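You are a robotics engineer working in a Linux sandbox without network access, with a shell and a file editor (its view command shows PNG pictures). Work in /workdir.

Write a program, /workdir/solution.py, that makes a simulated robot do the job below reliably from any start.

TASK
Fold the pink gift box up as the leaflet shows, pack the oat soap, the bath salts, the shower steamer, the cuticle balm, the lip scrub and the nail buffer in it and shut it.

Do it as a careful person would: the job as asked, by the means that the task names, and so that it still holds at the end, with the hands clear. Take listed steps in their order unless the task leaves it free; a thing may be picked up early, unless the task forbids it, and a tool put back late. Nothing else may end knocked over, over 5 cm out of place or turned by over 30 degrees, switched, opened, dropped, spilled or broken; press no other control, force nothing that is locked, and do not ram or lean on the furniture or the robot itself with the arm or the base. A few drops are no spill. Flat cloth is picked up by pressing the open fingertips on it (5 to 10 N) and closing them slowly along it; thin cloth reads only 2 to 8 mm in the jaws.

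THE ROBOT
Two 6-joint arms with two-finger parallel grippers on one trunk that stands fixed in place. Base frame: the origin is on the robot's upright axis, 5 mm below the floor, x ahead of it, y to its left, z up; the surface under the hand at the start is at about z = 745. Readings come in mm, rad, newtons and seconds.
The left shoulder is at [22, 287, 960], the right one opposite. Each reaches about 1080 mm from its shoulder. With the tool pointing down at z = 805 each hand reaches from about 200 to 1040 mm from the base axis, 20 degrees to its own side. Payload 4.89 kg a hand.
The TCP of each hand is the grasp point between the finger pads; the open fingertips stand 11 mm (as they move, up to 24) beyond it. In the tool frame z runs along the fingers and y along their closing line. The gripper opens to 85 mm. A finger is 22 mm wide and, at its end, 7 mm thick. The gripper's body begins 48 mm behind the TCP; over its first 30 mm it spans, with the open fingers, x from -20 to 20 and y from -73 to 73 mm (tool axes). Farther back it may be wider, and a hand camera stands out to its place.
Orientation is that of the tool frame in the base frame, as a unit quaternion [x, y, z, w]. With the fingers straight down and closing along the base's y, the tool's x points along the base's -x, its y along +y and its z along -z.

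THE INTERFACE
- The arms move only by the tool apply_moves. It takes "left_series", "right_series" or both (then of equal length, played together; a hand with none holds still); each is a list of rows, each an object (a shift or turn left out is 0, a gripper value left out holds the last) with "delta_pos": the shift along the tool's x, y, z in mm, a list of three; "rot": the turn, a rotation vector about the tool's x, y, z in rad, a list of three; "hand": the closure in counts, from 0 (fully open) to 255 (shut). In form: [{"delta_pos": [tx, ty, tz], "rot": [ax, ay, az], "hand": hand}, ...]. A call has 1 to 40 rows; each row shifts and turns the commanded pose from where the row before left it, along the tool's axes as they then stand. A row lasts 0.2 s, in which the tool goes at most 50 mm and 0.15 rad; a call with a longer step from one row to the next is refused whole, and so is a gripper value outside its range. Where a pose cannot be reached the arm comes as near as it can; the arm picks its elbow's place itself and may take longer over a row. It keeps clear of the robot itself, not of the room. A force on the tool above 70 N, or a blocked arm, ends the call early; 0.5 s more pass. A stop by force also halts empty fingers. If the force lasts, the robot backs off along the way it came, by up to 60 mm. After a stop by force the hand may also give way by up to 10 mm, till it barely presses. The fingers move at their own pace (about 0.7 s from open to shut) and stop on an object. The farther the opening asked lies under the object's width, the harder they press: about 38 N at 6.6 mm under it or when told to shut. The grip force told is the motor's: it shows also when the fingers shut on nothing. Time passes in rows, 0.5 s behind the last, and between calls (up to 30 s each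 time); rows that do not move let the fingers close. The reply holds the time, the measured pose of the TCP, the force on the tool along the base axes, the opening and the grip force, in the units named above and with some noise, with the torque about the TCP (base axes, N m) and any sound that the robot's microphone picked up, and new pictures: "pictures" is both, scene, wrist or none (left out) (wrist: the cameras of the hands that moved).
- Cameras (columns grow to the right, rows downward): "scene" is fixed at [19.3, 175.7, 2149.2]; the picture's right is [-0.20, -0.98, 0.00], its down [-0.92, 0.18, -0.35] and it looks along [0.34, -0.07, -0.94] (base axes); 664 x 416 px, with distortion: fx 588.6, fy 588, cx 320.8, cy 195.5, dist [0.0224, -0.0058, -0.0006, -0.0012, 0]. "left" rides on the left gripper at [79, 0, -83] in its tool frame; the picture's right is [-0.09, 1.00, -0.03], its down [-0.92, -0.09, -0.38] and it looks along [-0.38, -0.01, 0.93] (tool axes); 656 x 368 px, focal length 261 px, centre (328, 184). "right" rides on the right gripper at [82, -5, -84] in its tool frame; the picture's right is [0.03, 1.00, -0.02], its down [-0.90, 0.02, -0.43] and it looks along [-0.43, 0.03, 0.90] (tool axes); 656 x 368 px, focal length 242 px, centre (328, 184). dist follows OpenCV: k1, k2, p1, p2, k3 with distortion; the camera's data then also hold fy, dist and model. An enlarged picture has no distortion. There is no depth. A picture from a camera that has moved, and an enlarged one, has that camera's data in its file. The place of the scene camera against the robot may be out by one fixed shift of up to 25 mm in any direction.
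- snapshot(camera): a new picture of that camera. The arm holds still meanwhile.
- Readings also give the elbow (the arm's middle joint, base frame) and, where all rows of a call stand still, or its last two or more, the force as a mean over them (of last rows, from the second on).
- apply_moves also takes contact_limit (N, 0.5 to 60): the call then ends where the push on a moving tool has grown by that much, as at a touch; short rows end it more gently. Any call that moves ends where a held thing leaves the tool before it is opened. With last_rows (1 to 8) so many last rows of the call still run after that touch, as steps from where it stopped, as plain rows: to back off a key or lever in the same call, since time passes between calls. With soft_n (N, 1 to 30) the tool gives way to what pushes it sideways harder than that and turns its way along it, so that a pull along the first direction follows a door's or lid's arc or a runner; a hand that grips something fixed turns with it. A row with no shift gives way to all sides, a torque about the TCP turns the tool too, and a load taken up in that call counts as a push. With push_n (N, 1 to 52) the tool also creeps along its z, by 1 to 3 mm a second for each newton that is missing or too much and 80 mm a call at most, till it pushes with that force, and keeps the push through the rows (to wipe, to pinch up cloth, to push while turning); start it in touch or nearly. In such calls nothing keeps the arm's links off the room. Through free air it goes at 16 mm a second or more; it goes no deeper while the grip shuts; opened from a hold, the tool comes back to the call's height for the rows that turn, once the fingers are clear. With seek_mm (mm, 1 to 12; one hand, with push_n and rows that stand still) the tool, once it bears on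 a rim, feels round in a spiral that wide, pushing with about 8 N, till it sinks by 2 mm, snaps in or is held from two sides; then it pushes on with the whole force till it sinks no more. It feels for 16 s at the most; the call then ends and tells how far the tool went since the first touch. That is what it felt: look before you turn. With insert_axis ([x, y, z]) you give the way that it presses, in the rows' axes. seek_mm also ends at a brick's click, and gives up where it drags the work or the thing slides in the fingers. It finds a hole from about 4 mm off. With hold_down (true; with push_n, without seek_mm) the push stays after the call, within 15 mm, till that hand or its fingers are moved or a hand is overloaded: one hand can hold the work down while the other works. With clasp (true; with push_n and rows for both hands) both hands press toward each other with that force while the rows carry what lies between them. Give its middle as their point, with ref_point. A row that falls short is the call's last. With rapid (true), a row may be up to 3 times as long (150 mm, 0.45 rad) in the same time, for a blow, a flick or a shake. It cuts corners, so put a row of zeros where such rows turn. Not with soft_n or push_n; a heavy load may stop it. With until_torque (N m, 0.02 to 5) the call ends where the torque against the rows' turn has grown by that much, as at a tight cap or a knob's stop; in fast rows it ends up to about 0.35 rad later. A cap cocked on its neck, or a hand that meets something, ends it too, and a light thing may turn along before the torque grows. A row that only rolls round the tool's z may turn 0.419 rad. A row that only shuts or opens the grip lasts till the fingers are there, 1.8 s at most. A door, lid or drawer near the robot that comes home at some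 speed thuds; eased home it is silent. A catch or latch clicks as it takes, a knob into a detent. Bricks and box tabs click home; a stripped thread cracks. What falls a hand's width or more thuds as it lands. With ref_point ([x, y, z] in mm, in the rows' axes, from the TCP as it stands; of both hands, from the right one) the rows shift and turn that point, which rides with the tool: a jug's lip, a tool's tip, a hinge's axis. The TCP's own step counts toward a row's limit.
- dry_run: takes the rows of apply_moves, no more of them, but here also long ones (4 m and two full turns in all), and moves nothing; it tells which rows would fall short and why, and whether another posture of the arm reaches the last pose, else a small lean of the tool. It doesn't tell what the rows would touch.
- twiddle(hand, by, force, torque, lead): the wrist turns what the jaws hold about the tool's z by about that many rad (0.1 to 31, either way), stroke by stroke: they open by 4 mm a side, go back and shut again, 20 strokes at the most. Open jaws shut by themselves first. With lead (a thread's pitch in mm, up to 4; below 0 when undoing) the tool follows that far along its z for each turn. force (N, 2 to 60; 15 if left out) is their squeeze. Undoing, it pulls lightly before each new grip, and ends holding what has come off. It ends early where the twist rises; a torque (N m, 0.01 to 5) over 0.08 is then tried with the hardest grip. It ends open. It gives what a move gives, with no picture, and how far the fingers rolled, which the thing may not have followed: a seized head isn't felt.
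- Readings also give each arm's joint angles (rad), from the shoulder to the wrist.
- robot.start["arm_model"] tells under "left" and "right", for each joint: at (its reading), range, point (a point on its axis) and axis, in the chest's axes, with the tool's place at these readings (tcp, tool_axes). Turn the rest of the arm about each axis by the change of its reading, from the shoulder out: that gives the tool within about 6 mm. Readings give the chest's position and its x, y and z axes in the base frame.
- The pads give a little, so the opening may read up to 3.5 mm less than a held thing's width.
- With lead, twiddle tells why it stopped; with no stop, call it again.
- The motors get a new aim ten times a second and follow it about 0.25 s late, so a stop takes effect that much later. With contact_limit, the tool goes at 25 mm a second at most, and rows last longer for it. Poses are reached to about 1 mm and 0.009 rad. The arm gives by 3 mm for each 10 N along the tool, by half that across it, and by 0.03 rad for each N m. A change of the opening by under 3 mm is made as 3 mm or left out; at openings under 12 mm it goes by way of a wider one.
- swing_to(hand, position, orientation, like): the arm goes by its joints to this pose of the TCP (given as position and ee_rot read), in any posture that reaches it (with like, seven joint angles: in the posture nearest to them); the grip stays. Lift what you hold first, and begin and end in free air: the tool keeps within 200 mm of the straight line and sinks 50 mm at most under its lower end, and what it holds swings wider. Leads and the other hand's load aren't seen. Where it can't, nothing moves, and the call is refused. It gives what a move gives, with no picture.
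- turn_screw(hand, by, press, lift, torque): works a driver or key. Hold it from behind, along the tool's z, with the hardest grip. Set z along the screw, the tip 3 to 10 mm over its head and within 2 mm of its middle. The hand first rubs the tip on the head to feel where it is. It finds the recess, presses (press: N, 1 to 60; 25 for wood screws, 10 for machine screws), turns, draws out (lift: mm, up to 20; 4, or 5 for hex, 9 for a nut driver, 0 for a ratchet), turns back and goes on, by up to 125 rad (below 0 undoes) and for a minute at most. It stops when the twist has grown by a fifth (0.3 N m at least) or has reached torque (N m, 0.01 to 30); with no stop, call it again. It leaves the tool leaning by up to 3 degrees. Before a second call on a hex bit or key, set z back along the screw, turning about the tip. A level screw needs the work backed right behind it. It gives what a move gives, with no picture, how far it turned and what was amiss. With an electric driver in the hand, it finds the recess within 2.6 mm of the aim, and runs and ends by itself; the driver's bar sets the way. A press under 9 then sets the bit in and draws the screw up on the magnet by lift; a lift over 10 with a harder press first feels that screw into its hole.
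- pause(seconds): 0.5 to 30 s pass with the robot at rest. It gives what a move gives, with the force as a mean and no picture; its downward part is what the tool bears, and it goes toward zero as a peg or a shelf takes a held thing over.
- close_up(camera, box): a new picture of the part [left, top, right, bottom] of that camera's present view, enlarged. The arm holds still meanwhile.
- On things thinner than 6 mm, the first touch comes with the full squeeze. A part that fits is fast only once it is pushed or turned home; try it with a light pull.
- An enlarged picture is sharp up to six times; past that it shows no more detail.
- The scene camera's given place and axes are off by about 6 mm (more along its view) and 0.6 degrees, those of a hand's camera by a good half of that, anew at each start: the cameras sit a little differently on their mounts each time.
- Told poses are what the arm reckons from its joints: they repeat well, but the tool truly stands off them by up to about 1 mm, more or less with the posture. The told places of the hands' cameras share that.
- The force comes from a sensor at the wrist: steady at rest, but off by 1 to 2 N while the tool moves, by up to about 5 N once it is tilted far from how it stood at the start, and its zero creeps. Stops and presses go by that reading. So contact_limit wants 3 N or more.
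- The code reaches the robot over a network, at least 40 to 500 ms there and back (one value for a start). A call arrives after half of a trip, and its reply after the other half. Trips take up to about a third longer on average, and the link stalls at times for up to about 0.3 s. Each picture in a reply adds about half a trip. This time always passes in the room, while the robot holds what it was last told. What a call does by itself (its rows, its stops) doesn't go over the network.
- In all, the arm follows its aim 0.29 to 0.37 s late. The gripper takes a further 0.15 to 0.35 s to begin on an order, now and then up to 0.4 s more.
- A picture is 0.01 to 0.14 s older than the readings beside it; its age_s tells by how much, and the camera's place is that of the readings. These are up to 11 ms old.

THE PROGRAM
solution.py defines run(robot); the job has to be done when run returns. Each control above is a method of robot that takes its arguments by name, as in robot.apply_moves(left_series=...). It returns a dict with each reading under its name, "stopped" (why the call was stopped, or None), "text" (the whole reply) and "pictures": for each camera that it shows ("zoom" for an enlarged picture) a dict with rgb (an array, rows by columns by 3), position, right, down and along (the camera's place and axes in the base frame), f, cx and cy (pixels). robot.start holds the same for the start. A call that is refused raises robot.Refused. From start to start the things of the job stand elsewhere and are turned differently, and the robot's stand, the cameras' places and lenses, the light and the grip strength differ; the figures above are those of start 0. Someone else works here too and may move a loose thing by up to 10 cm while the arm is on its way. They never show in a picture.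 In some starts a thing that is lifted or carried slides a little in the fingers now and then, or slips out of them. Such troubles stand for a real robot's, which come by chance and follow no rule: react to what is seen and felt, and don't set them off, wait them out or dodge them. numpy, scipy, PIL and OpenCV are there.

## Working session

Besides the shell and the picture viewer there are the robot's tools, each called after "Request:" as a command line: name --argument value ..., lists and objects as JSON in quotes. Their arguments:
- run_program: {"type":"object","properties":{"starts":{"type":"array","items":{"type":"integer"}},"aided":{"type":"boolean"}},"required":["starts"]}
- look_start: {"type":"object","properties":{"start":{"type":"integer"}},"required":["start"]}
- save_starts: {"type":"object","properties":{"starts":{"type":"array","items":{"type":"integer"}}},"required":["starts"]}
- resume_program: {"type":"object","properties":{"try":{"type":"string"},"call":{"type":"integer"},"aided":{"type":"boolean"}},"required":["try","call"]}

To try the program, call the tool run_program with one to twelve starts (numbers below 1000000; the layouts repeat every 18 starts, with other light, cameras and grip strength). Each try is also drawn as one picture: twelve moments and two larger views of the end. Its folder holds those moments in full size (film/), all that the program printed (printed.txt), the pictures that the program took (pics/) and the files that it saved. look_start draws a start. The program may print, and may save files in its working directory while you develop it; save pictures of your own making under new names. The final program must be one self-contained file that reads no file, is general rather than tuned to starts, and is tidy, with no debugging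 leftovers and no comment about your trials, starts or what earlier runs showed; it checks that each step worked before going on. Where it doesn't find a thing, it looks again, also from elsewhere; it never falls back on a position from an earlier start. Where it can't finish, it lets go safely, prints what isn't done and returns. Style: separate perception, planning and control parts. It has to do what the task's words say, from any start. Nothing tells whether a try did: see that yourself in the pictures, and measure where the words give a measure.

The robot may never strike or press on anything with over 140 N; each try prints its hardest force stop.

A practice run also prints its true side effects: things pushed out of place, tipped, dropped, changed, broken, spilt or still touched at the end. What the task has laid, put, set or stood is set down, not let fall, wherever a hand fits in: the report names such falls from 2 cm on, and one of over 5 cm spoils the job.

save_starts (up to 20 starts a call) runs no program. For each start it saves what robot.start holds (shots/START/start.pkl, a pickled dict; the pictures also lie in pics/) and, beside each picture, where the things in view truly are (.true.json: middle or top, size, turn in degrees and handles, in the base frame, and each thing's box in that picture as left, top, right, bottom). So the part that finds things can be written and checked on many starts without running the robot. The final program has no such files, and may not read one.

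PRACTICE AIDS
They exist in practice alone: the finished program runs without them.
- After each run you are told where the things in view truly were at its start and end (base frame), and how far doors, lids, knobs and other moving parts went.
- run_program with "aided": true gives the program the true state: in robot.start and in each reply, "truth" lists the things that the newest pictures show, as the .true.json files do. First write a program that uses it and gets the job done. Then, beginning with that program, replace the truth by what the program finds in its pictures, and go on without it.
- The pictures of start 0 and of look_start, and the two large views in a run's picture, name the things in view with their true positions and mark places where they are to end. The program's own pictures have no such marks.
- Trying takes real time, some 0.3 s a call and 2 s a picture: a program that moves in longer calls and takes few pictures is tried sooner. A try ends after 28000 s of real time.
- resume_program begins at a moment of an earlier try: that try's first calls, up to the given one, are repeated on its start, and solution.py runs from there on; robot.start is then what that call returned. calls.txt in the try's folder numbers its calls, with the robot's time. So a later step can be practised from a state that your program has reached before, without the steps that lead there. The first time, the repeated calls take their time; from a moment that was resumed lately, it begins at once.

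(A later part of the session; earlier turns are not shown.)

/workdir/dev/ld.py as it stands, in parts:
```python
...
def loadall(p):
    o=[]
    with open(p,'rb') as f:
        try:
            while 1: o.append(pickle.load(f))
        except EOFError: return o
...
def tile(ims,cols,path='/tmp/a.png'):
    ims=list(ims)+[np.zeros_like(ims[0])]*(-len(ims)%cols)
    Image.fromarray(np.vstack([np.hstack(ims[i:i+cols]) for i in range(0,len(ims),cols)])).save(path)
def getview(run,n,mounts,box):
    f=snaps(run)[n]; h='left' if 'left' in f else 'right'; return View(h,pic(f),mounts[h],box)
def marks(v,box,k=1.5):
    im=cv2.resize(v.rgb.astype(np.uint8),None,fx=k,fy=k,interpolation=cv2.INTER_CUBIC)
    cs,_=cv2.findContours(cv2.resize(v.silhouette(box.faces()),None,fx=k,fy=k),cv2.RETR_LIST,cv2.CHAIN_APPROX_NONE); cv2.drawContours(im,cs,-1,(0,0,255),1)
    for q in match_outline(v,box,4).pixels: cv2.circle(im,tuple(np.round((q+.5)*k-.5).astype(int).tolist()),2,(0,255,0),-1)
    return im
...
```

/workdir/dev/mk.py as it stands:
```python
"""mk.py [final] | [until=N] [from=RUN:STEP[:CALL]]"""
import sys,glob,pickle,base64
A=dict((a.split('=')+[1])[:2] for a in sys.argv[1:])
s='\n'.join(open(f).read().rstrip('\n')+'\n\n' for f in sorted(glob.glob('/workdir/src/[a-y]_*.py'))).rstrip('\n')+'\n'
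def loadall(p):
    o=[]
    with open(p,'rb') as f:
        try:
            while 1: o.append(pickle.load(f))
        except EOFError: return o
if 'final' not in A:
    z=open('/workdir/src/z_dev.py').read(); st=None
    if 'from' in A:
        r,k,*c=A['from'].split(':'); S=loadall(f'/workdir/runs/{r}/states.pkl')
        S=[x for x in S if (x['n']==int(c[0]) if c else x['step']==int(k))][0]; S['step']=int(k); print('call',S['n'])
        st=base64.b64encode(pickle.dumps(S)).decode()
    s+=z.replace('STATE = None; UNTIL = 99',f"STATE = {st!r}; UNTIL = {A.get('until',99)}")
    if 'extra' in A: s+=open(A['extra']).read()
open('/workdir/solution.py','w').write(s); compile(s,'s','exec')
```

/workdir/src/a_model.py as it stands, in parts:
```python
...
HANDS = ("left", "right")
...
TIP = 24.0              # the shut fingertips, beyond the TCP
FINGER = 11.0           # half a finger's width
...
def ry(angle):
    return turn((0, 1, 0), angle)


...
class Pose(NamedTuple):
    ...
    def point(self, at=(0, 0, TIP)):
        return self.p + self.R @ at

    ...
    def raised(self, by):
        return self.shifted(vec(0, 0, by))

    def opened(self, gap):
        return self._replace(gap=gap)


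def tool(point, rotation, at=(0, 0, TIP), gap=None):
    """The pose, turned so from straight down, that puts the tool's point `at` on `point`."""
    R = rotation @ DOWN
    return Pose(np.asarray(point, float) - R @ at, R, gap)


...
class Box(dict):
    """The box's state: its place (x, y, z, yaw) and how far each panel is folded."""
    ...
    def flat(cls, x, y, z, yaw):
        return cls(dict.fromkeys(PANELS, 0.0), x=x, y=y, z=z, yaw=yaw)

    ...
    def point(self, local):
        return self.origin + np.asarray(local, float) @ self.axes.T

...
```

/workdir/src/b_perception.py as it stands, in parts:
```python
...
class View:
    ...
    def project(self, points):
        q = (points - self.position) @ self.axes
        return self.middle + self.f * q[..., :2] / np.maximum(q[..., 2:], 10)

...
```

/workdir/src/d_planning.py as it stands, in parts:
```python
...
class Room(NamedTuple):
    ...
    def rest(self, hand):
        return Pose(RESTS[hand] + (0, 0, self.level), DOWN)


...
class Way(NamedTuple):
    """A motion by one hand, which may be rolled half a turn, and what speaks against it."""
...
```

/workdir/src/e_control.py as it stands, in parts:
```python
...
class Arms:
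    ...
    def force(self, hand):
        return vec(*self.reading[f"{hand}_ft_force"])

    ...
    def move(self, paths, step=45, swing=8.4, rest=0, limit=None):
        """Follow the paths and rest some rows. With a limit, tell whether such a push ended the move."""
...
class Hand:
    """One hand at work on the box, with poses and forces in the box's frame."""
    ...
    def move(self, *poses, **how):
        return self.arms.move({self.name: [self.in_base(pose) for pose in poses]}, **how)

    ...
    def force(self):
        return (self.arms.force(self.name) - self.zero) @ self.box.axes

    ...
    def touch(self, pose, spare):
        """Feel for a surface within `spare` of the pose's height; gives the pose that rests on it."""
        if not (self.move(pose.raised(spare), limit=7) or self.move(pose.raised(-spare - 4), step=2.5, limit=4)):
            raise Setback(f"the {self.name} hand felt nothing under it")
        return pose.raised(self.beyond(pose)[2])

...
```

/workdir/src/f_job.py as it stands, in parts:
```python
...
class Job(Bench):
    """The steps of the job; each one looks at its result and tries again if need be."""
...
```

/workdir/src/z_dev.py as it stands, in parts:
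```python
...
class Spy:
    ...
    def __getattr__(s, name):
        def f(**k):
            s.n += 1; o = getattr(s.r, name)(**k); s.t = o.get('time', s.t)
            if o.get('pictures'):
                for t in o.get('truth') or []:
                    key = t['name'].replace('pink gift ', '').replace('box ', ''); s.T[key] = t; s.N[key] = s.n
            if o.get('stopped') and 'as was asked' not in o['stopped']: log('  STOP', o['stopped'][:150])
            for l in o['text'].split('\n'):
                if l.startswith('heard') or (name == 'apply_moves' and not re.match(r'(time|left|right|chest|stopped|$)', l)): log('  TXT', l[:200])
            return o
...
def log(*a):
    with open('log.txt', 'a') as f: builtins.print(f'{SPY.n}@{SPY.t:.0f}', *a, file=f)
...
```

```bash
cd /workdir; cat runs/055_start9/log.txt | cut -c1-190
```

```text
0@0 STEP 0
4@6 Probe left m20
7@14   touch left -0.2
25@47   things soap:1.33[1,-1] salts:1.00[0,1] steamer:0.72[0,0] buffer:0.67[0,1] balm:0.56[2,1] scrub:0.52[0,0]
25@47 survey at[640,190,6] err[0.2,-1.8,0.4] z735.4 [640.0, 192.0, 736.0] {'left': array([ 0. , -0. , -0.5,  3.2, -0.6,  0.9]), 'right': array([-0.1,  0.2, -0.4,  0.8,  0.4,  0.4])} far163
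25@47 done: find the blank and the things
25@47 STEP 1
25@47 Flap left m20 hold[  0. -29.] to-90/35 cam180
28@58   touch right -1.0
31@62   confirm 140 1.00 ['err[0.1,0.4,0.4]']
44@80   lift False push7.3 z0.4
53@93   lift True push8.9 z-0.4
61@126 look 261 0.98 at[644,192,5] err[0.2,-1.0,0.1] nw=92/92 nfe=-26 nbe=-25/-26
61@126 Pinch left m20
63@130   confirm 113 0.84 ['err[-0.6,0.1,0.2]']
71@146 look 245 0.98 at[604,192,5] err[0.1,-1.7,0.4] nfe=-26/-26 nbe=-24
71@146 Flap left flip m20 hold[  0. -29.] to-90/35 cam180
74@156   touch right -1.3
77@160   confirm 91 0.94 ['err[0.1,-1.7,0.4]']
87@175   lift True push2.1 z-1.3
95@208 look 276 1.00 at[604,194,6] err[0.4,-1.3,0.3] nfe=-26/-26 nbe=-24 fw=93/92 ffe=-26/-25 fbe=-24/-25
95@208 done: fold the side walls up
95@208 STEP 2
95@208 Fork right m20 hold[-35.  59.] to90/35 cam180
98@217   touch left -1.3
101@223   confirm 136 0.90 ['err[0.0,-1.4,0.2]']
111@260 look 235 0.98 at[605,193,6] err[-0.2,-0.5,0.5] nfe=-26/-26 nbe=-24 fw=88/87 ffe=100/92 fbe=-25/-25
111@260 Fork right m20 hold[ 0. 29.] to90/35 cam180
114@269   touch left -1.6
117@274   confirm 54 1.00 ['err[0.2,-1.4,0.3]']
127@312 look 229 0.97 at[605,192,5] err[-0.3,-0.2,0.4] nfe=101/90 nbe=-24 fw=88/87 ffe=100/92 fbe=-25/-25
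127@312 done: turn the front ears in
127@312 STEP 3
127@312 FrontLift right m20 hold[-10.   0.] to-0/20 cam180
130@320   touch left -0.0
133@324   confirm 73 0.99 ['err[-2.2,1.5,0.9]']
146@344   lift False push5.5 z-0.1
162@376   lift True push9.6 z0.7
167@387 look 241 0.98 at[608,192,7] err[0.5,-1.0,0.4] fw=50/49 nfe=102/90 nbe=-25 fw=87/87 ffe=104/92 fbe=-24/-25
167@387 Pinch left m20
169@392   confirm 56 0.84 ['err[0.8,-0.7,0.5]']
176@406 look 241 0.99 at[609,192,7] err[0.6,-1.0,0.3] fw=51/49 nfe=104/90 nbe=-24 fw=88/87 ffe=107/92 fbe=-24/-25
176@406 Pinch left m20
178@410   confirm 48 0.86 ['err[1.8,-2.2,0.0]']
185@424 look 243 0.98 at[609,192,7] err[0.2,-1.0,0.2] fw=51/49 nfe=105/90 nbe=-24 ffe=108/92 fbe=-24/-25
185@424 Roll right m20 hold[ 0. 29.] to90/35 cam180
188@432   touch left -1.5
191@436   confirm 169 0.94 ['err[0.0,-2.0,0.4]']
208@468   TXT heard: click, click
209@470   touch right 0.3
215@480 look 245 1.00 at[610,190,7] err[0.4,-1.3,0.2] nfe=105/90 nbe=-24 ffe=108/90 fbe=-24/-25
215@480 done: fold the front wall over the ears
215@480 STEP 4
215@480 Fork left m11 hold[-55. -87.] to-180/0 cam-90
218@489   touch right 0.2
221@495   confirm 131 0.95 ['err[3.3,-2.3,0.5]']
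231@531 look 257 0.99 at[611,190,7] err[0.7,-0.7,0.2] nfe=105 nbe=-25 ffe=108/90 fbe=95/92
231@531 Fork left m20 hold[  0. -87.] to-180/0 cam-90
234@541   touch right 0.4
237@546   confirm 96 0.87 ['err[0.1,1.3,0.1]']
247@584 look 239 0.98 at[611,191,7] err[0.7,-0.4,0.3] fw=88/90 nfe=105 nbe=92/92 ffe=108/90 fbe=93/92
247@584 done: turn the back ears in
247@584 STEP 5
247@584 Pinch right m20
250@592   confirm 151 0.97 ['err[3.2,0.3,0.3]']
260@616 look 233 0.95 at[612,193,8] err[0.9,0.2,0.3] fw=86 bw=21/22 l=0/-2 nfe=105 nbe=94/91 ffe=108 fbe=94/91
260@616 done: fold the back wall
260@616 STEP 6
260@616 Flap left flip m20 hold[  0. 179.] to-90/20 cam180
264@632   touch right -0.7
267@636   confirm 68 0.94 ['err[2.5,-4.0,-0.8]']
280@655   lift True push4.9 z-1.1
289@685 look 245 0.97 at[613,195,8] err[0.6,0.9,0.5] fw=85 bw=22/23 nfe=105 nbe=97/91 fwg=93/93 ffe=108 fbe=96/91
289@685 Flap left m20 hold[  0. 179.] to-90/20 cam180
293@701   touch right -0.4
296@706   confirm 74 0.76 ['err[2.0,-1.2,-0.4]']
310@724   lift False push6.5 z-0.2
318@734   lift False push8.9 z-0.3
327@746   lift True push10.9 z-0.4
336@775 look 246 0.96 at[611,195,6] err[1.2,1.2,0.5] fw=84 bw=21/22 nwg=92/93 nfe=105 nbe=99/91 fwg=93/93 ffe=108 fbe=97/91
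336@775 Flap left m20 hold[  0. 179.] to-90/20 cam180
340@791   touch right -0.7
343@796   confirm 59 0.98 ['err[3.3,-2.3,-0.5]']
354@812   lift True push4.1 z-0.9
362@830 look 233 0.98 at[611,196,6] err[1.1,1.7,0.3] fw=84 bw=20/21 l=0/-2 tf=70/70 nwg=93/93 nfe=105 nbe=100/91 fwg=93/93 ffe=108 fbe=98/91
362@830 done: fold the lid's wings and tuck flap
362@830 STEP 7
366@836   things soap:1.26[2,-1] steamer:0.72[1,1] salts:0.70[2,0] buffer:0.67[0,2] balm:0.53[3,2] scrub:0.50[1,1]
368@840   things balm:0.60[2,3]
371@846   touch right 0.6
378@860   touch right -0.3
383@868   things scrub:0.48[1,2]
386@873   touch right 0.2
393@887   touch right -0.4
398@896   things salts:0.62[2,1]
401@901   touch right 0.4
408@915   touch right 0.0
413@923   things steamer:0.62[1,1]
416@928   touch right 0.4
423@941   touch right -0.5
428@950   things soap:0.78[1,1]
431@955   touch right 0.5
438@968   touch right -0.4
443@977   things buffer:0.68[1,1]
446@982   touch right 0.4
453@996   touch right 0.4
456@1001 done: pack the things
456@1001 STEP 8
459@1007 look 205 0.97 at[610,194,6] err[0.1,0.1,0.2] fw=88 bw=19/21 l=0/-2 tf=68 nwg=93 nfe=105 nbe=94/91 fwg=93/93 ffe=108/90 fbe=96/91
459@1007 Shut left m7 hold[  0. -90.] to-90/20 cam-90
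462@1016   confirm 140 0.89 ['err[1.9,-1.9,0.1]']
464@1024   touch right 0.2
480@1062 look 226 1.00 at[610,196,6] err[-0.5,1.9,0.1] fw=87 bw=88 nwg=93 nfe=105 nbe=94 fwg=93/93 ffe=108/90 fbe=96/90
480@1062 done: shut the lid
```

```bash
cd /workdir && cat runs/055_start6/log.txt | cut -c1-190
```

```text
0@0 STEP 0
4@8 Probe left m20
7@14   touch left 9.5
25@47   things balm:0.68[1,-1] salts:0.63[0,1] buffer:0.59[0,0] steamer:0.54[0,1] soap:0.39[1,-1] scrub:0.34[1,0]
25@47 survey at[470,96,1] err[-0.6,-1.4,0.0] z737.2 [471.0, 97.0, 738.0] {'left': array([-0.1, -0.4, -0.1,  1.6, -1.5, -9. ]), 'right': array([ 0.2, -0.2,  0. ,  3.5, -0.7,  0.8])} far180
25@47 done: find the blank and the things
25@47 STEP 1
25@47 Flap left m20 hold[ -9. -35.] to-0/35 cam180
28@58   touch right 0.5
31@63   confirm 150 1.00 ['err[-0.2,-1.7,-0.0]']
41@77   lift False push4.7 z-0.8
51@92   lift True push6.7 z-0.7
59@124 look 285 0.99 at[472,96,0] err[-0.0,-1.2,-0.0] nw=92/93 nfe=-28 nbe=-26/-27
59@124 Pinch left m20
61@129   confirm 131 0.99 ['err[-1.0,-0.8,-0.0]']
69@145 look 289 0.99 at[451,96,0] err[0.1,-1.3,-0.1] nfe=-28 nbe=-26/-27
69@145 Flap left flip m20 hold[  0. -29.] to-90/35 cam180
72@154   touch right -1.3
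75@158   confirm 94 0.94 ['err[-0.4,-1.0,-0.3]']
88@176   lift True push4.1 z-1.2
96@209 look 329 1.00 at[451,98,0] err[0.1,-1.0,-0.0] nfe=-28/-27 nbe=-26 fw=92/92 ffe=-24/-23 fbe=-22/-23
96@209 done: fold the side walls up
96@209 STEP 2
96@209 Fork right m20 hold[-35.  59.] to90/35 cam180
99@218   touch left -1.5
102@224   confirm 150 0.98 ['err[-0.0,-0.1,-0.5]']
112@262 look 281 0.99 at[452,96,0] err[0.1,-0.7,0.1] nfe=-28/-27 nbe=-25 fw=87/87 ffe=99/91 fbe=-23/-23
112@262 Fork right m20 hold[ 0. 29.] to90/35 cam180
115@270   touch left -1.7
118@276   confirm 79 0.99 ['err[0.8,-1.8,-0.1]']
128@315 look 270 0.99 at[452,95,0] err[0.4,-1.0,-0.0] nw=87/88 nfe=97/92 nbe=-26 fw=87/87 ffe=101/91 fbe=-23/-23
128@315 done: turn the front ears in
128@315 STEP 3
128@315 FrontLift right m20 hold[-10.   0.] to-0/20 cam180
131@323   touch left 0.2
134@328   confirm 51 0.96 ['err[-0.7,1.0,0.4]']
153@352   lift False push10.3 z0.4
169@372 setback: the card's edge was not felt
172@377 look 296 0.99 at[454,95,3] err[0.4,-1.1,-0.2] nw=87/88 nfe=100/92 nbe=-26 fw=87/87 ffe=98/91 fbe=-22/-23
172@377 FrontLift right m20 hold[-10.   0.] to-0/20 cam180
175@384   touch left 0.2
178@389   confirm 62 0.97 ['err[-1.1,1.0,0.2]']
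201@429   lift True push9.5 z0.1
206@441 look 294 1.00 at[456,95,5] err[-0.3,-1.0,-0.1] fw=50/49 nw=87/88 nfe=101/92 nbe=-26 fw=87/87 ffe=97/91 fbe=-22/-23
206@441 Pinch left m20
208@446   confirm 59 1.00 ['err[0.7,-1.9,-0.0]']
215@460 look 291 0.99 at[456,94,5] err[0.1,-1.3,-0.1] fw=50/48 nfe=102/92 nbe=-26 fw=87/87 ffe=98/91 fbe=-22/-23
215@460 Pinch left m20
217@464   confirm 46 0.98 ['err[0.7,-1.5,-0.1]']
224@478 look 279 1.00 at[456,94,5] err[0.2,-1.1,-0.2] fw=50/48 nfe=104/92 nbe=-26 ffe=98/91 fbe=-22/-23
224@478 Roll right m20 hold[ 0. 29.] to90/35 cam180
227@487   touch left -1.7
230@491   confirm 176 0.98 ['err[-0.0,-0.3,0.1]']
236@506   STOP stopped in row 4 (right hand): the held thing left the tool; the commanded pose is now the measured one
249@527   TXT heard: click, click
250@528   touch right 0.2
256@538 look 292 1.00 at[457,92,5] err[-0.0,-1.4,-0.0] nfe=104/90 nbe=-26 ffe=98/90 fbe=-22/-23
256@538 done: fold the front wall over the ears
256@538 STEP 4
256@538 Fork left m11 hold[-55. -87.] to-180/0 cam-90
259@547   touch right 0.1
262@553   confirm 123 0.94 ['err[1.2,-1.2,0.2]']
272@592 look 275 1.00 at[457,93,5] err[-0.2,-1.1,-0.1] nfe=104 nbe=-27 ffe=98/90 fbe=88/93
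272@592 Fork left m20 hold[  0. -87.] to-180/0 cam-90
275@601   touch right 0.1
278@606   confirm 73 0.81 ['err[-0.3,0.3,0.0]']
288@644 look 263 1.00 at[457,93,5] err[-0.4,-0.9,-0.2] nfe=104 nbe=84/92 ffe=98/90 fbe=88/93
288@644 done: turn the back ears in
288@644 STEP 5
288@644 Pinch left m20
290@648   confirm 108 0.95 ['err[-0.9,-0.9,-0.3]']
298@665 look 240 1.00 at[457,12,4] err[0.2,-1.4,-0.0] nfe=104/90 nbe=83/92 ffe=98/90 fbe=85/93
298@665 Pinch right m20
301@673   confirm 183 0.96 ['err[0.7,-1.0,0.1]']
311@699 look 250 0.96 at[457,14,4] err[-0.6,0.4,-0.3] fw=86 bw=20/22 l=0/-2 nfe=104 nbe=85/92 ffe=98 fbe=86/91
311@699 done: fold the back wall
311@699 STEP 6
311@699 Flap left flip m20 hold[  0. 179.] to-90/20 cam180
315@714   touch right -0.7
318@719   confirm 72 0.91 ['err[1.4,-2.5,1.4]']
327@732   lift False push2.0 z-0.9
336@746   lift True push3.6 z-1.0
345@774 look 253 0.96 at[458,15,5] err[-0.7,0.9,-0.1] fw=85 bw=21/23 nfe=104 nbe=88/92 fwg=93/94 ffe=98 fbe=88/91
345@774 Flap left m20 hold[ 35. 181.] to-90/35 cam90
349@790   touch right 0.4
352@795   confirm 91 0.97 ['err[-1.7,-3.5,-1.3]']
356@802   STOP stopped in row 4 (left hand): the force on the tool passed its limit at 91 N (the readings are from after the stop); the commanded pose is now the mea
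356@802   TXT stops so far: 1, the hardest at 91 N
357@803   TXT stops so far: 1, the hardest at 91 N
358@806   TXT stops so far: 1, the hardest at 91 N
359@807   TXT stops so far: 1, the hardest at 91 N
359@807 setback: stopped in row 4 (left hand): the force on the tool passed its limit at 91 N (the readings are from after the stop); the commanded pose is now the measured one
360@812   TXT stops so far: 1, the hardest at 91 N
361@815   TXT stops so far: 1, the hardest at 91 N
362@815 look 254 0.96 at[458,16,5] err[-0.7,1.4,-0.4] fw=85 bw=21/22 nwg=4/0 nfe=104 fwg=93/94 ffe=97
362@815 Flap left m20 hold[ 35. 181.] to-90/35 cam90
363@820   TXT stops so far: 1, the hardest at 91 N
364@823   TXT stops so far: 1, the hardest at 91 N
365@829   TXT stops so far: 1, the hardest at 91 N
366@831   TXT stops so far: 1, the hardest at 91 N
366@831   touch right 0.2
367@832   TXT stops so far: 1, the hardest at 91 N
368@837   TXT stops so far: 1, the hardest at 91 N
369@837   confirm 84 0.91 ['err[-0.5,-3.2,-0.9]']
370@839   TXT stops so far: 1, the hardest at 91 N
371@840   TXT stops so far: 1, the hardest at 91 N
372@842   TXT stops so far: 1, the hardest at 91 N
373@843   TXT stops so far: 1, the hardest at 91 N
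374@844   STOP stopped in row 3 (left hand): the force on the tool passed its limit at 112 N (the readings are from after the stop); the commanded pose is now the me
374@844   TXT stops so far: 2, the hardest at 112 N
375@846   TXT stops so far: 2, the hardest at 112 N
376@848   TXT stops so far: 2, the hardest at 112 N
377@849   TXT stops so far: 2, the hardest at 112 N
377@849 setback: stopped in row 3 (left hand): the force on the tool passed its limit at 112 N (the readings are from after the stop); the commanded pose is now the measured one
378@853   TXT stops so far: 2, the hardest at 112 N
379@856   TXT stops so far: 2, the hardest at 112 N
380@856 look 231 0.95 at[459,16,5] err[-0.7,1.1,-0.2] fw=85 bw=20/22 nwg=4/0 nfe=104 nbe=92/92 fwg=93/94 ffe=97
380@856 Flap left m20 hold[ 35. 181.] to-90/35 cam90
381@861   TXT stops so far: 2, the hardest at 112 N
382@864   TXT stops so far: 2, the hardest at 112 N
383@870   TXT stops so far: 2, the hardest at 112 N
384@872   TXT stops so far: 2, the hardest at 112 N
385@873   TXT stops so far: 2, the hardest at 112 N
385@873   touch right 0.5
386@874   TXT stops so far: 2, the hardest at 112 N
387@878   TXT stops so far: 2, the hardest at 112 N
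388@878   confirm 81 0.88 ['err[-0.4,-3.2,-0.6]']
389@880   TXT stops so far: 2, the hardest at 112 N
390@881   TXT stops so far: 2, the hardest at 112 N
391@884   TXT stops so far: 2, the hardest at 112 N
392@885   STOP stopped in row 4 (left hand): the force on the tool passed its limit at 170 N (the readings are from after the stop); the commanded pose is now the me
392@885   TXT stops so far: 3, the hardest at 170 N
393@886   TXT stops so far: 3, the hardest at 170 N
394@889   TXT stops so far: 3, the hardest at 170 N
395@891   TXT stops so far: 3, the hardest at 170 N
395@891 setback: stopped in row 4 (left hand): the force on the tool passed its limit at 170 N (the readings are from after the stop); the commanded pose is now the measured one
396@895   TXT stops so far: 3, the hardest at 170 N
397@898   TXT stops so far: 3, the hardest at 170 N
398@898 look 256 0.96 at[460,16,5] err[-0.7,0.9,-0.1] fw=85 bw=20/21 nwg=4/0 nfe=104 nbe=94/92 fwg=93/94 ffe=96 fbe=92/91
398@898 Flap left m20 hold[ 35. 181.] to-90/35 cam90
399@903   TXT stops so far: 3, the hardest at 170 N
400@907   TXT stops so far: 3, the hardest at 170 N
401@913   TXT stops so far: 3, the hardest at 170 N
402@914   TXT stops so far: 3, the hardest at 170 N
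402@914   touch right 0.2
403@916   TXT stops so far: 3, the hardest at 170 N
404@920   TXT stops so far: 3, the hardest at 170 N
405@920   confirm 80 0.91 ['err[-0.1,-2.9,-0.6]']
406@922   TXT stops so far: 3, the hardest at 170 N
407@923   TXT stops so far: 3, the hardest at 170 N
408@925   TXT stops so far: 3, the hardest at 170 N
409@926   TXT stops so far: 3, the hardest at 170 N
410@928   TXT stops so far: 3, the hardest at 170 N
411@928   TXT stops so far: 3, the hardest at 170 N
412@930   TXT stops so far: 3, the hardest at 170 N
413@931   TXT stops so far: 3, the hardest at 170 N
414@932   TXT stops so far: 3, the hardest at 170 N
415@934   TXT stops so far: 3, the hardest at 170 N
417@937   TXT stops so far: 3, the hardest at 170 N
417@937   lift True push5.0 z0.8
418@938   TXT stops so far: 3, the hardest at 170 N
419@943   TXT stops so far: 3, the hardest at 170 N
421@957   TXT stops so far: 3, the hardest at 170 N
422@958   TXT stops so far: 3, the hardest at 170 N
423@959   TXT stops so far: 3, the hardest at 170 N
424@964   TXT stops so far: 3, the hardest at 170 N
425@967   TXT stops so far: 3, the hardest at 170 N
426@967 look 279 0.97 at[461,18,4] err[-0.7,0.9,-0.1] fw=84 bw=20/21 nwg=93/94 nfe=104 nbe=96/92 fwg=93/94 ffe=96 fbe=93/91
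426@967 Flap left m20 hold[-10. 172.] to-0/20 cam180
427@971   TXT stops so far: 3, the hardest at 170 N
428@975   TXT stops so far: 3, the hardest at 170 N
429@981   TXT stops so far: 3, the hardest at 170 N
430@982   TXT stops so far: 3, the hardest at 170 N
430@982   touch right 0.4
431@984   TXT stops so far: 3, the hardest at 170 N
432@988   TXT stops so far: 3, the hardest at 170 N
433@988   confirm 57 1.00 ['err[0.8,-2.2,0.7]']
434@990   TXT stops so far: 3, the hardest at 170 N
435@991   TXT stops so far: 3, the hardest at 170 N
436@993   TXT stops so far: 3, the hardest at 170 N
437@994   TXT stops so far: 3, the hardest at 170 N
438@995   TXT stops so far: 3, the hardest at 170 N
439@996   TXT stops so far: 3, the hardest at 170 N
440@998   TXT stops so far: 3, the hardest at 170 N
441@999   TXT stops so far: 3, the hardest at 170 N
442@1001   TXT stops so far: 3, the hardest at 170 N
444@1004   TXT stops so far: 3, the hardest at 170 N
444@1004   lift True push3.9 z-0.5
445@1005   TXT stops so far: 3, the hardest at 170 N
446@1009   TXT stops so far: 3, the hardest at 170 N
447@1010   TXT stops so far: 3, the hardest at 170 N
448@1012   TXT stops so far: 3, the hardest at 170 N
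449@1014   TXT stops so far: 3, the hardest at 170 N
450@1018   TXT stops so far: 3, the hardest at 170 N
451@1022   TXT stops so far: 3, the hardest at 170 N
452@1022 look 265 0.97 at[461,18,4] err[-0.8,1.3,-0.2] fw=85 bw=17/19 l=0/-2 tf=71/70 nwg=93/94 nfe=104 nbe=98/92 fwg=93/94 ffe=96 fbe=95/91
452@1022 done: fold the lid's wings and tuck flap
452@1022 STEP 7
453@1025   TXT stops so far: 3, the hardest at 170 N
455@1028   TXT stops so far: 3, the hardest at 170 N
456@1028   things balm:0.68[1,2] salts:0.59[0,1] buffer:0.59[0,1] steamer:0.58[0,1] soap:0.45[1,1] scrub:0.40[0,0]
457@1032   TXT stops so far: 3, the hardest at 170 N
458@1032   things balm:0.71[0,2]
459@1034   TXT stops so far: 3, the hardest at 170 N
460@1036   TXT stops so far: 3, the hardest at 170 N
461@1038   TXT stops so far: 3, the hardest at 170 N
461@1038   touch right 0.5
462@1039   TXT stops so far: 3, the hardest at 170 N
463@1041   TXT stops so far: 3, the hardest at 170 N
464@1042   TXT stops so far: 3, the hardest at 170 N
465@1045   TXT stops so far: 3, the hardest at 170 N
466@1047   TXT stops so far: 3, the hardest at 170 N
467@1049   TXT stops so far: 3, the hardest at 170 N
468@1050   TXT stops so far: 3, the hardest at 170 N
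468@1050   touch right -0.6
469@1052   TXT stops so far: 3, the hardest at 170 N
470@1054   TXT stops so far: 3, the hardest at 170 N
471@1056   TXT stops so far: 3, the hardest at 170 N
472@1059   TXT stops so far: 3, the hardest at 170 N
473@1059   things scrub:0.67[1,1]
474@1060   TXT stops so far: 3, the hardest at 170 N
475@1063   TXT stops so far: 3, the hardest at 170 N
476@1064   TXT stops so far: 3, the hardest at 170 N
476@1064   touch right 0.3
477@1066   TXT stops so far: 3, the hardest at 170 N
478@1068   TXT stops so far: 3, the hardest at 170 N
479@1069   TXT stops so far: 3, the hardest at 170 N
480@1072   TXT stops so far: 3, the hardest at 170 N
481@1074   TXT stops so far: 3, the hardest at 170 N
482@1076   TXT stops so far: 3, the hardest at 170 N
483@1078   TXT stops so far: 3, the hardest at 170 N
483@1078   touch right -0.6
484@1079   TXT stops so far: 3, the hardest at 170 N
485@1081   TXT stops so far: 3, the hardest at 170 N
486@1082   TXT stops so far: 3, the hardest at 170 N
487@1086   TXT stops so far: 3, the hardest at 170 N
488@1086   things buffer:0.66[-1,2]
489@1087   TXT stops so far: 3, the hardest at 170 N
490@1090   TXT stops so far: 3, the hardest at 170 N
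491@1092   TXT stops so far: 3, the hardest at 170 N
491@1092   touch right 0.2
492@1093   TXT stops so far: 3, the hardest at 170 N
493@1095   TXT stops so far: 3, the hardest at 170 N
494@1096   TXT stops so far: 3, the hardest at 170 N
495@1100   TXT stops so far: 3, the hardest at 170 N
496@1101   TXT stops so far: 3, the hardest at 170 N
497@1103   TXT stops so far: 3, the hardest at 170 N
498@1104   TXT stops so far: 3, the hardest at 170 N
498@1104   touch right 1.7
499@1106   TXT stops so far: 3, the hardest at 170 N
500@1108   TXT stops so far: 3, the hardest at 170 N
501@1110   TXT stops so far: 3, the hardest at 170 N
502@1113   TXT stops so far: 3, the hardest at 170 N
503@1113   things salts:0.67[1,2]
504@1114   TXT stops so far: 3, the hardest at 170 N
505@1117   TXT stops so far: 3, the hardest at 170 N
506@1118   TXT stops so far: 3, the hardest at 170 N
506@1118   touch right 0.4
507@1120   TXT stops so far: 3, the hardest at 170 N
508@1122   TXT stops so far: 3, the hardest at 170 N
509@1123   TXT stops so far: 3, the hardest at 170 N
510@1126   TXT stops so far: 3, the hardest at 170 N
511@1128   TXT stops so far: 3, the hardest at 170 N
512@1130   TXT stops so far: 3, the hardest at 170 N
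513@1132   TXT stops so far: 3, the hardest at 170 N
513@1132   touch right -0.8
514@1133   TXT stops so far: 3, the hardest at 170 N
515@1135   TXT stops so far: 3, the hardest at 170 N
516@1137   TXT stops so far: 3, the hardest at 170 N
517@1139   TXT stops so far: 3, the hardest at 170 N
518@1139   things soap:0.45[-1,1]
519@1141   TXT stops so far: 3, the hardest at 170 N
520@1143   TXT stops so far: 3, the hardest at 170 N
521@1145   TXT stops so far: 3, the hardest at 170 N
521@1145   touch right 0.1
522@1146   TXT stops so far: 3, the hardest at 170 N
523@1148   TXT stops so far: 3, the hardest at 170 N
524@1150   TXT stops so far: 3, the hardest at 170 N
525@1152   TXT stops so far: 3, the hardest at 170 N
526@1154   TXT stops so far: 3, the hardest at 170 N
527@1156   TXT stops so far: 3, the hardest at 170 N
528@1158   TXT stops so far: 3, the hardest at 170 N
528@1158   touch right -0.5
529@1159   TXT stops so far: 3, the hardest at 170 N
530@1161   TXT stops so far: 3, the hardest at 170 N
531@1163   TXT stops so far: 3, the hardest at 170 N
532@1166   TXT stops so far: 3, the hardest at 170 N
533@1166   things steamer:0.59[-1,2]
534@1167   TXT stops so far: 3, the hardest at 170 N
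535@1170   TXT stops so far: 3, the hardest at 170 N
536@1171   TXT stops so far: 3, the hardest at 170 N
536@1171   touch right 0.1
537@1172   TXT stops so far: 3, the hardest at 170 N
538@1174   TXT stops so far: 3, the hardest at 170 N
539@1176   TXT stops so far: 3, the hardest at 170 N
540@1179   TXT stops so far: 3, the hardest at 170 N
541@1181   TXT stops so far: 3, the hardest at 170 N
542@1183   TXT stops so far: 3, the hardest at 170 N
543@1184   TXT stops so far: 3, the hardest at 170 N
543@1184   touch right 4.0
544@1185   TXT stops so far: 3, the hardest at 170 N
545@1187   TXT stops so far: 3, the hardest at 170 N
546@1189   TXT stops so far: 3, the hardest at 170 N
546@1189 done: pack the things
546@1189 STEP 8
547@1193   TXT stops so far: 3, the hardest at 170 N
548@1195   TXT stops so far: 3, the hardest at 170 N
549@1195 look 256 0.98 at[461,16,4] err[0.1,-0.4,-0.1] fw=88 bw=17/19 l=0/-2 tf=67 nwg=93 nfe=104 nbe=93/92 fwg=93/94 ffe=95/90 fbe=92/91
549@1195 Shut left m20 hold[  0. -90.] to-90/20 cam-90
550@1199   TXT stops so far: 3, the hardest at 170 N
551@1203   TXT stops so far: 3, the hardest at 170 N
552@1203   confirm 153 0.88 ['err[-0.4,-2.7,-0.2]']
553@1209   TXT stops so far: 3, the hardest at 170 N
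554@1211   TXT stops so far: 3, the hardest at 170 N
554@1211   touch right -1.0
555@1212   TXT stops so far: 3, the hardest at 170 N
556@1218   TXT stops so far: 3, the hardest at 170 N
557@1221   TXT stops so far: 3, the hardest at 170 N
558@1222   TXT stops so far: 3, the hardest at 170 N
559@1224   TXT stops so far: 3, the hardest at 170 N
560@1225   TXT stops so far: 3, the hardest at 170 N
561@1226   TXT stops so far: 3, the hardest at 170 N
562@1228   TXT stops so far: 3, the hardest at 170 N
563@1229   TXT stops so far: 3, the hardest at 170 N
564@1230   TXT stops so far: 3, the hardest at 170 N
565@1232   TXT stops so far: 3, the hardest at 170 N
567@1242   TXT stops so far: 3, the hardest at 170 N
568@1246   TXT stops so far: 3, the hardest at 170 N
569@1250   TXT stops so far: 3, the hardest at 170 N
570@1250 look 230 1.00 at[460,19,4] err[-1.3,2.9,-0.4] fw=86 nw=93 nwg=95 nfe=104 nbe=93 fwg=93/94 ffe=95/90 fbe=92/91
570@1250 done: shut the lid
571@1254   TXT stops so far: 3, the hardest at 170 N
```

View /workdir/runs/055_start9/film.png

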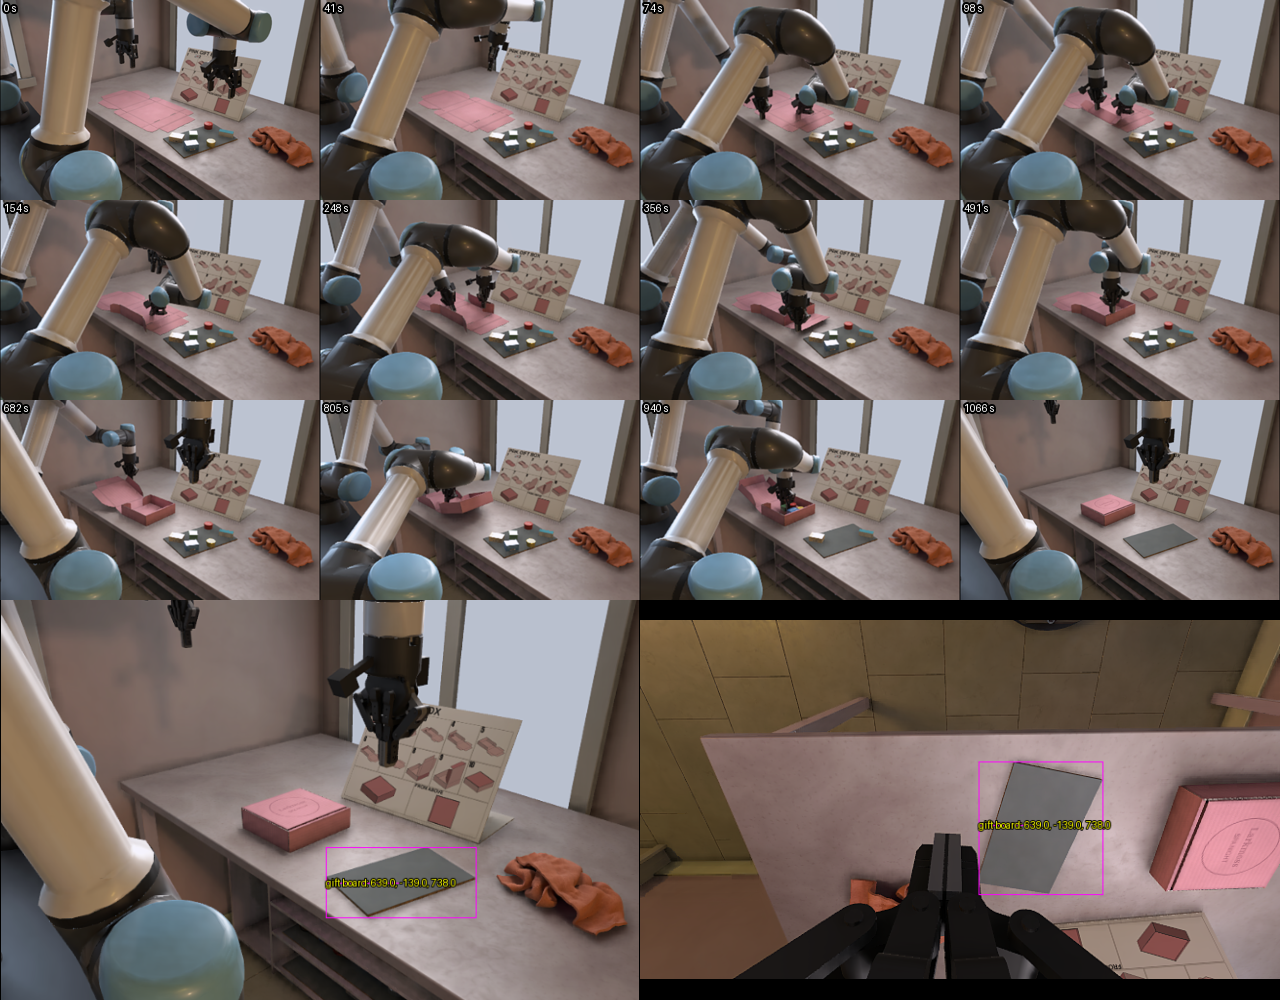

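```bash
cd /workdir && sed -i "s/(time|left|right|chest|stopped|\$)/(time|left|right|chest|stop|\$)/" src/z_dev.py && grep -n "chest|stop" src/z_dev.py | cut -c1-50; awk '($1>=352 && $1<=357)||($1>=370&&$1<=375)||($1>=389&&$1<=393)||($1>=406&&$1<=420)' runs/055_start6/trace.txt; grep -E "^(356|374|392)\b" runs/055_start6/calls.txt | cut -c1-600; ls runs/055_start6/pics | sed -n '38,50p'
```

```text
18:                if l.startswith('heard') or (na
353 l [-156.9  215.    12.1] off [0.1 0.4 0.2] F [-0.1 -0.1  0. ] O [-2.9 -6.7 17.8] g 0.0
354 l [-156.9  215.     4.1] off [0.1 0.2 0.4] F [-0.1  0.   0.4] O [-2.7 -7.2 18. ] g 0.0
355 l [-156.9  215.    -1.4] off [-0.1 -0.1  1. ] F [-2.6 -1.1  6.4] O [-2.8 -6.9 17.6] g 0.0
370 l [-156.9  215.    12.1] off [0.4 0.4 0. ] F [ 0.5  0.1 -0.1] O [-3.4 -7.  17.7] g 0.0
371 l [-156.9  215.     4.1] off [0.5 0.1 0. ] F [-0.4 -0.6  0. ] O [-3.2 -7.  17.3] g 0.0
372 l [-156.9  215.    -1.4] off [0.6 0.4 1.1] F [-0.5 -0.3  0.8] O [-2.6 -6.5 16.4] g 0.0
373 l [-156.9  215.    -2.4] off [0.3 0.4 2. ] F [-1.1  0.5  6.6] O [-2.8 -7.2 17.5] g 0.0
389 l [-156.9  215.    12.1] off [-0.5 -0.7  0.3] F [ 0.2 -0.3  0. ] O [-3.3 -6.3 15.9] g 0.0
390 l [-156.9  215.     4.1] off [ 0.4 -0.2 -0.1] F [ 0.1 -0.1 -0.1] O [-2.9 -6.8 16.1] g 0.0
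391 l [-156.9  215.    -1.4] off [ 0.4 -0.2  1.1] F [-0.7 -0.1  4.4] O [-3.2 -7.5 15.9] g 0.0
406 l [-156.9  215.    12.1] off [ 0.   0.2 -0.8] F [ 0.6 -0.2 -0.1] O [-2.9 -6.2 15.9] g 0.0
407 l [-156.9  215.     4.1] off [ 0.9  0.8 -0.6] F [-0.3  0.1 -0.2] O [-2.6 -6.6 16.3] g 0.0
408 l [-156.9  215.    -1.4] off [0.8 0.2 1. ] F [-1.7  0.3  5.9] O [-2.4 -6.2 16.1] g 0.0
409 l [-147.9  215.    -0.1] off [ 0.6  0.1 -0.3] F [-0.2  0.   0.2] O [-2.3 -5.5 15.3] g 0.0
410 l [-145.4  215.    -0.2] off [-1.3  0.3 -0.2] F [-6.3  1.2  4.8] O [-2.2 -6.1 15.8] g 0.0
411 l [-143.4  215.     0.6] off [-2.8  0.7 -0.9] F [-9.8  1.6  2.9] O [-0.4 -5.  15.4] g 0.0
412 l [-142.9  215.     0.9] off [-2.9  0.8 -1.2] F [-10.4   1.2   3.1] O [ 0.4 -4.8 14.9] g 0.0
413 l [-142.8  215.     3.7] off [-2.8  0.7 -1.8] F [-7.9  2.7 -0.6] O [ 0.8 -4.9 15.3] g 0.0
414 l [-141.3  215.    10.4] off [-2.8  1.2 -1.9] F [-7.8  2.1 -1.3] O [ 1.2 -3.9 15.1] g 0.0
415 l [-137.4  215.    19.1] off [-3.4  1.  -1.2] F [-11.1   3.2   1.9] O [ 2.3 -3.4 14.5] g 0.0
417 l [-150.7  215.    26.1] off [ 0.8  0.3 -0.8] F [-0.3  0.4  0. ] O [ 1.7 -4.2 15.2] g 0.0
418 l [-154.8  215.     3.7] off [ 0.5  0.7 -0.7] F [-0.1 -0.4  0.3] O [ 2.1 -3.5 14.7] g 0.0
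419 l [-70.5 215.   14.3] off [ 0.3  0.1 -0.3] F [-1.   1.4  2. ] O [ 2.3 -3.4 15.2] g 0.0
356 801.7 s apply_moves
374 844.1 s apply_moves
392 885.1 s apply_moves
128_right.png
140_left.json
140_left.png
147_right.json
147_right.png
159_left.json
159_left.png
166_right.json
166_right.png
207_left.json
207_left.png
213_right.json
213_right.png
```

```bash
cd /workdir && cat dev/ld.py; grep -n snapshot runs/055_start6/calls.txt | sed -n '30,45p'; ls runs/055_start6/pics/*.png | sed 's/.*\///' | tr '\n' ' '
```

```text
import pickle,json,glob,time,sys
from PIL import Image
for f in sorted(glob.glob('/workdir/src/[a-y]_*.py')): exec(compile(open(f).read(),f,'exec'))
np.set_printoptions(suppress=True,precision=1,linewidth=200)
def start(s): return pickle.load(open(f'/workdir/shots/{s}/start.pkl','rb'))
def truth(s):
    T={}
    for c in ('scene','left','right'):
        d=json.load(open(f'/workdir/shots/{s}/pics/000_{c}.true.json')); T.update({t['name']:t for t in (d if isinstance(d,list) else d['things'])})
    return T
def tbox(s):
    T=truth(s)['pink gift box']; return Box.flat(*T['centre'][:2],T['centre'][2]-1,T['yaw'])
def pic(path):
    p=json.load(open(path[:-4]+'.json')); p['rgb']=np.array(Image.open(path).convert('RGB')); return p
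def overlay(v,box,k=2):
    im=cv2.resize(v.rgb.astype(np.uint8),None,fx=k,fy=k,interpolation=cv2.INTER_CUBIC)
    for q in v.project(box.edges()[0]):
        if abs(q).max()<2000: cv2.circle(im,tuple(np.round((q+.5)*k-.5).astype(int).tolist()),1,(0,0,255),-1)
    return im
def loadall(p):
    o=[]
    with open(p,'rb') as f:
        try:
            while 1: o.append(pickle.load(f))
        except EOFError: return o
def snaps(run):
    """call number -> picture file"""
    calls=[int(l.split()[0]) for l in open(f'/workdir/runs/{run}/calls.txt') if 'snapshot' in l]
    fs=[f for f in sorted(glob.glob(f'/workdir/runs/{run}/pics/*.png'),key=lambda f:int(f.split('/')[-1].split('_')[0])) if '/000_' not in f]
    return dict(zip(calls[::-1],fs[::-1]))
def tile(ims,cols,path='/tmp/a.png'):
    ims=list(ims)+[np.zeros_like(ims[0])]*(-len(ims)%cols)
    Image.fromarray(np.vstack([np.hstack(ims[i:i+cols]) for i in range(0,len(ims),cols)])).save(path)
def getview(run,n,mounts,box):
    f=snaps(run)[n]; h='left' if 'left' in f else 'right'; return View(h,pic(f),mounts[h],box)
def marks(v,box,k=1.5):
    im=cv2.resize(v.rgb.astype(np.uint8),None,fx=k,fy=k,interpolation=cv2.INTER_CUBIC)
    cs,_=cv2.findContours(cv2.resize(v.silhouette(box.faces()),None,fx=k,fy=k),cv2.RETR_LIST,cv2.CHAIN_APPROX_NONE); cv2.drawContours(im,cs,-1,(0,0,255),1)
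    for q in match_outline(v,box,4).pixels: cv2.circle(im,tuple(np.round((q+.5)*k-.5).astype(int).tolist()),2,(0,255,0),-1)
    return im
def evid(v,k=1.5): return cv2.resize(np.dstack([(v.evidence*110+128).astype(np.uint8)]*3),None,fx=k,fy=k)
262:262 553.0 s snapshot
272:272 591.7 s snapshot
278:278 606.6 s snapshot
288:288 643.8 s snapshot
290:290 648.5 s snapshot
298:298 665.0 s snapshot
301:301 673.2 s snapshot
311:311 699.0 s snapshot
318:318 719.3 s snapshot
345:345 773.9 s snapshot
352:352 795.0 s snapshot
362:362 815.2 s snapshot
369:369 837.1 s snapshot
380:380 856.3 s snapshot
388:388 878.3 s snapshot
398:398 898.6 s snapshot
000_left.png 000_right.png 000_scene.png 005_left.png 013_left.png 015_left.png 018_left.png 022_right.png 024_right.png 027_right.png 029_right.png 032_right.png 040_left.png 076_left.png 079_left.png 089_left.png 096_left.png 121_left.png 128_right.png 140_left.png 147_right.png 159_left.png 166_right.png 207_left.png 213_right.png 244_left.png 246_left.png 253_left.png 255_left.png 263_left.png 269_right.png 297_left.png 304_left.png 315_left.png 321_left.png 332_left.png 334_left.png 343_left.png 346_right.png 357_left.png 364_left.png 393_left.png 400_left.png 411_left.png 418_left.png 430_left.png 438_left.png 449_left.png 456_left.png 478_left.png 485_left.png 505_left.png 507_right.png 509_right.png 511_right.png 527_right.png 542_right.png 558_right.png 573_right.png 589_right.png 605_left.png 608_left.png 627_left.png 
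```

```bash
cd /workdir && cat > /tmp/t.py <<'E'
exec(open('dev/ld.py').read())
run='055_start6'; L={l['n']:l for l in loadall(f'runs/{run}/looks.pkl')}
ims=[]
for n,m in ((362,362),(369,362)):
    l=L[m]; b=Box(l['fit']); v=getview(run,n,l['mounts'],b); im=marks(v,b,1.0)
    for x in (-137,-146,-168):
        for y in (208,222):
            cv2.circle(im,tuple(np.round(v.project(b.point((x,y,0)))).astype(int).tolist()),1,(255,255,0),-1)
    ims.append(im)
tile(ims,2)
E
python3 /tmp/t.py
```

```text
(no output)
```

View /tmp/a.png

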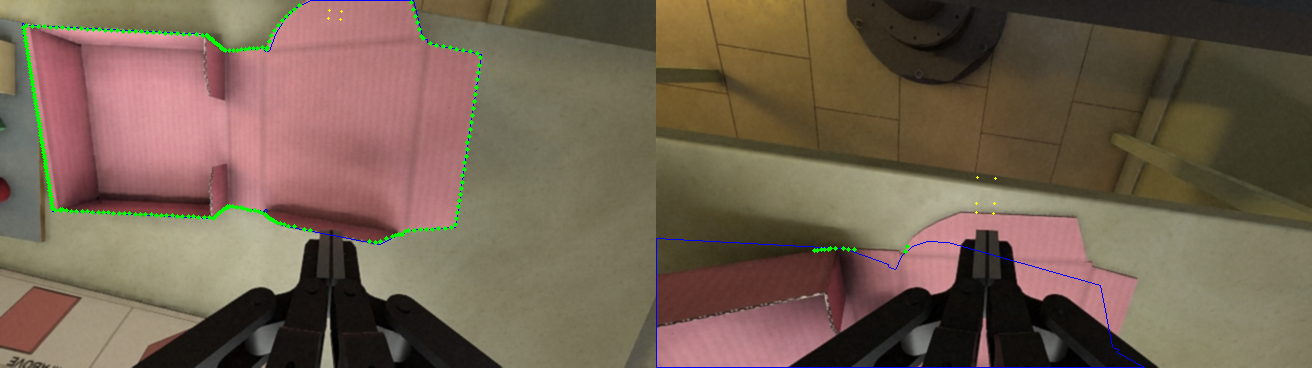

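```bash
cd /workdir && cat > dev/x1.py <<'E'

def run(robot):
    global SPY; SPY = Spy(robot); j = Job(SPY); a = j.arms
    a.move({h: [a.aim[h].opened(0)] for h in HANDS})
    a.move({'right': [j.room.rest('right')]})
    box = Box.flat(278.0, 216.0, 742.0, 5.0)     # origin on the table's edge
    h = Hand(a, box, Way('left', None))
    def at(x, z, tilt, y=0): return tool((x, y, z), ry(tilt), (-FINGER, 0, TIP), 0)
    h.move(at(36, 30, .5), rest=3); h.zero = a.force('left')
    z0 = h.touch(at(36, 0, .5), 14).p[2] - at(36, 0, .5).p[2]; box['z'] += z0; log('z', box['z'])
    for tilt in (0.5, 3):
        for x in (-8, -2, 3, 8, 12, 16, 20, 24, 28):
            o = []
            for k in range(2):
                try:
                    h.move(a.aim['left'] and at(x, 8, tilt), at(x, 4, tilt), step=25)
                    h.move(at(x, -1.5, tilt), step=2.5); f1 = h.force()[2]
                    h.move(at(x + 9, -0.7, tilt), step=3); o.append(f'{f1:.0f}>{h.force().round()}')
                except Setback as e: o.append('STOP' + re.search(r'\d+ N|$', str(e))[0])
                a.move({'left': [a.aim['left'].raised(8)]})
            log(tilt, x, *o)
E
python3 dev/mk.py extra=dev/x1.py
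```

```text
(no output)
```

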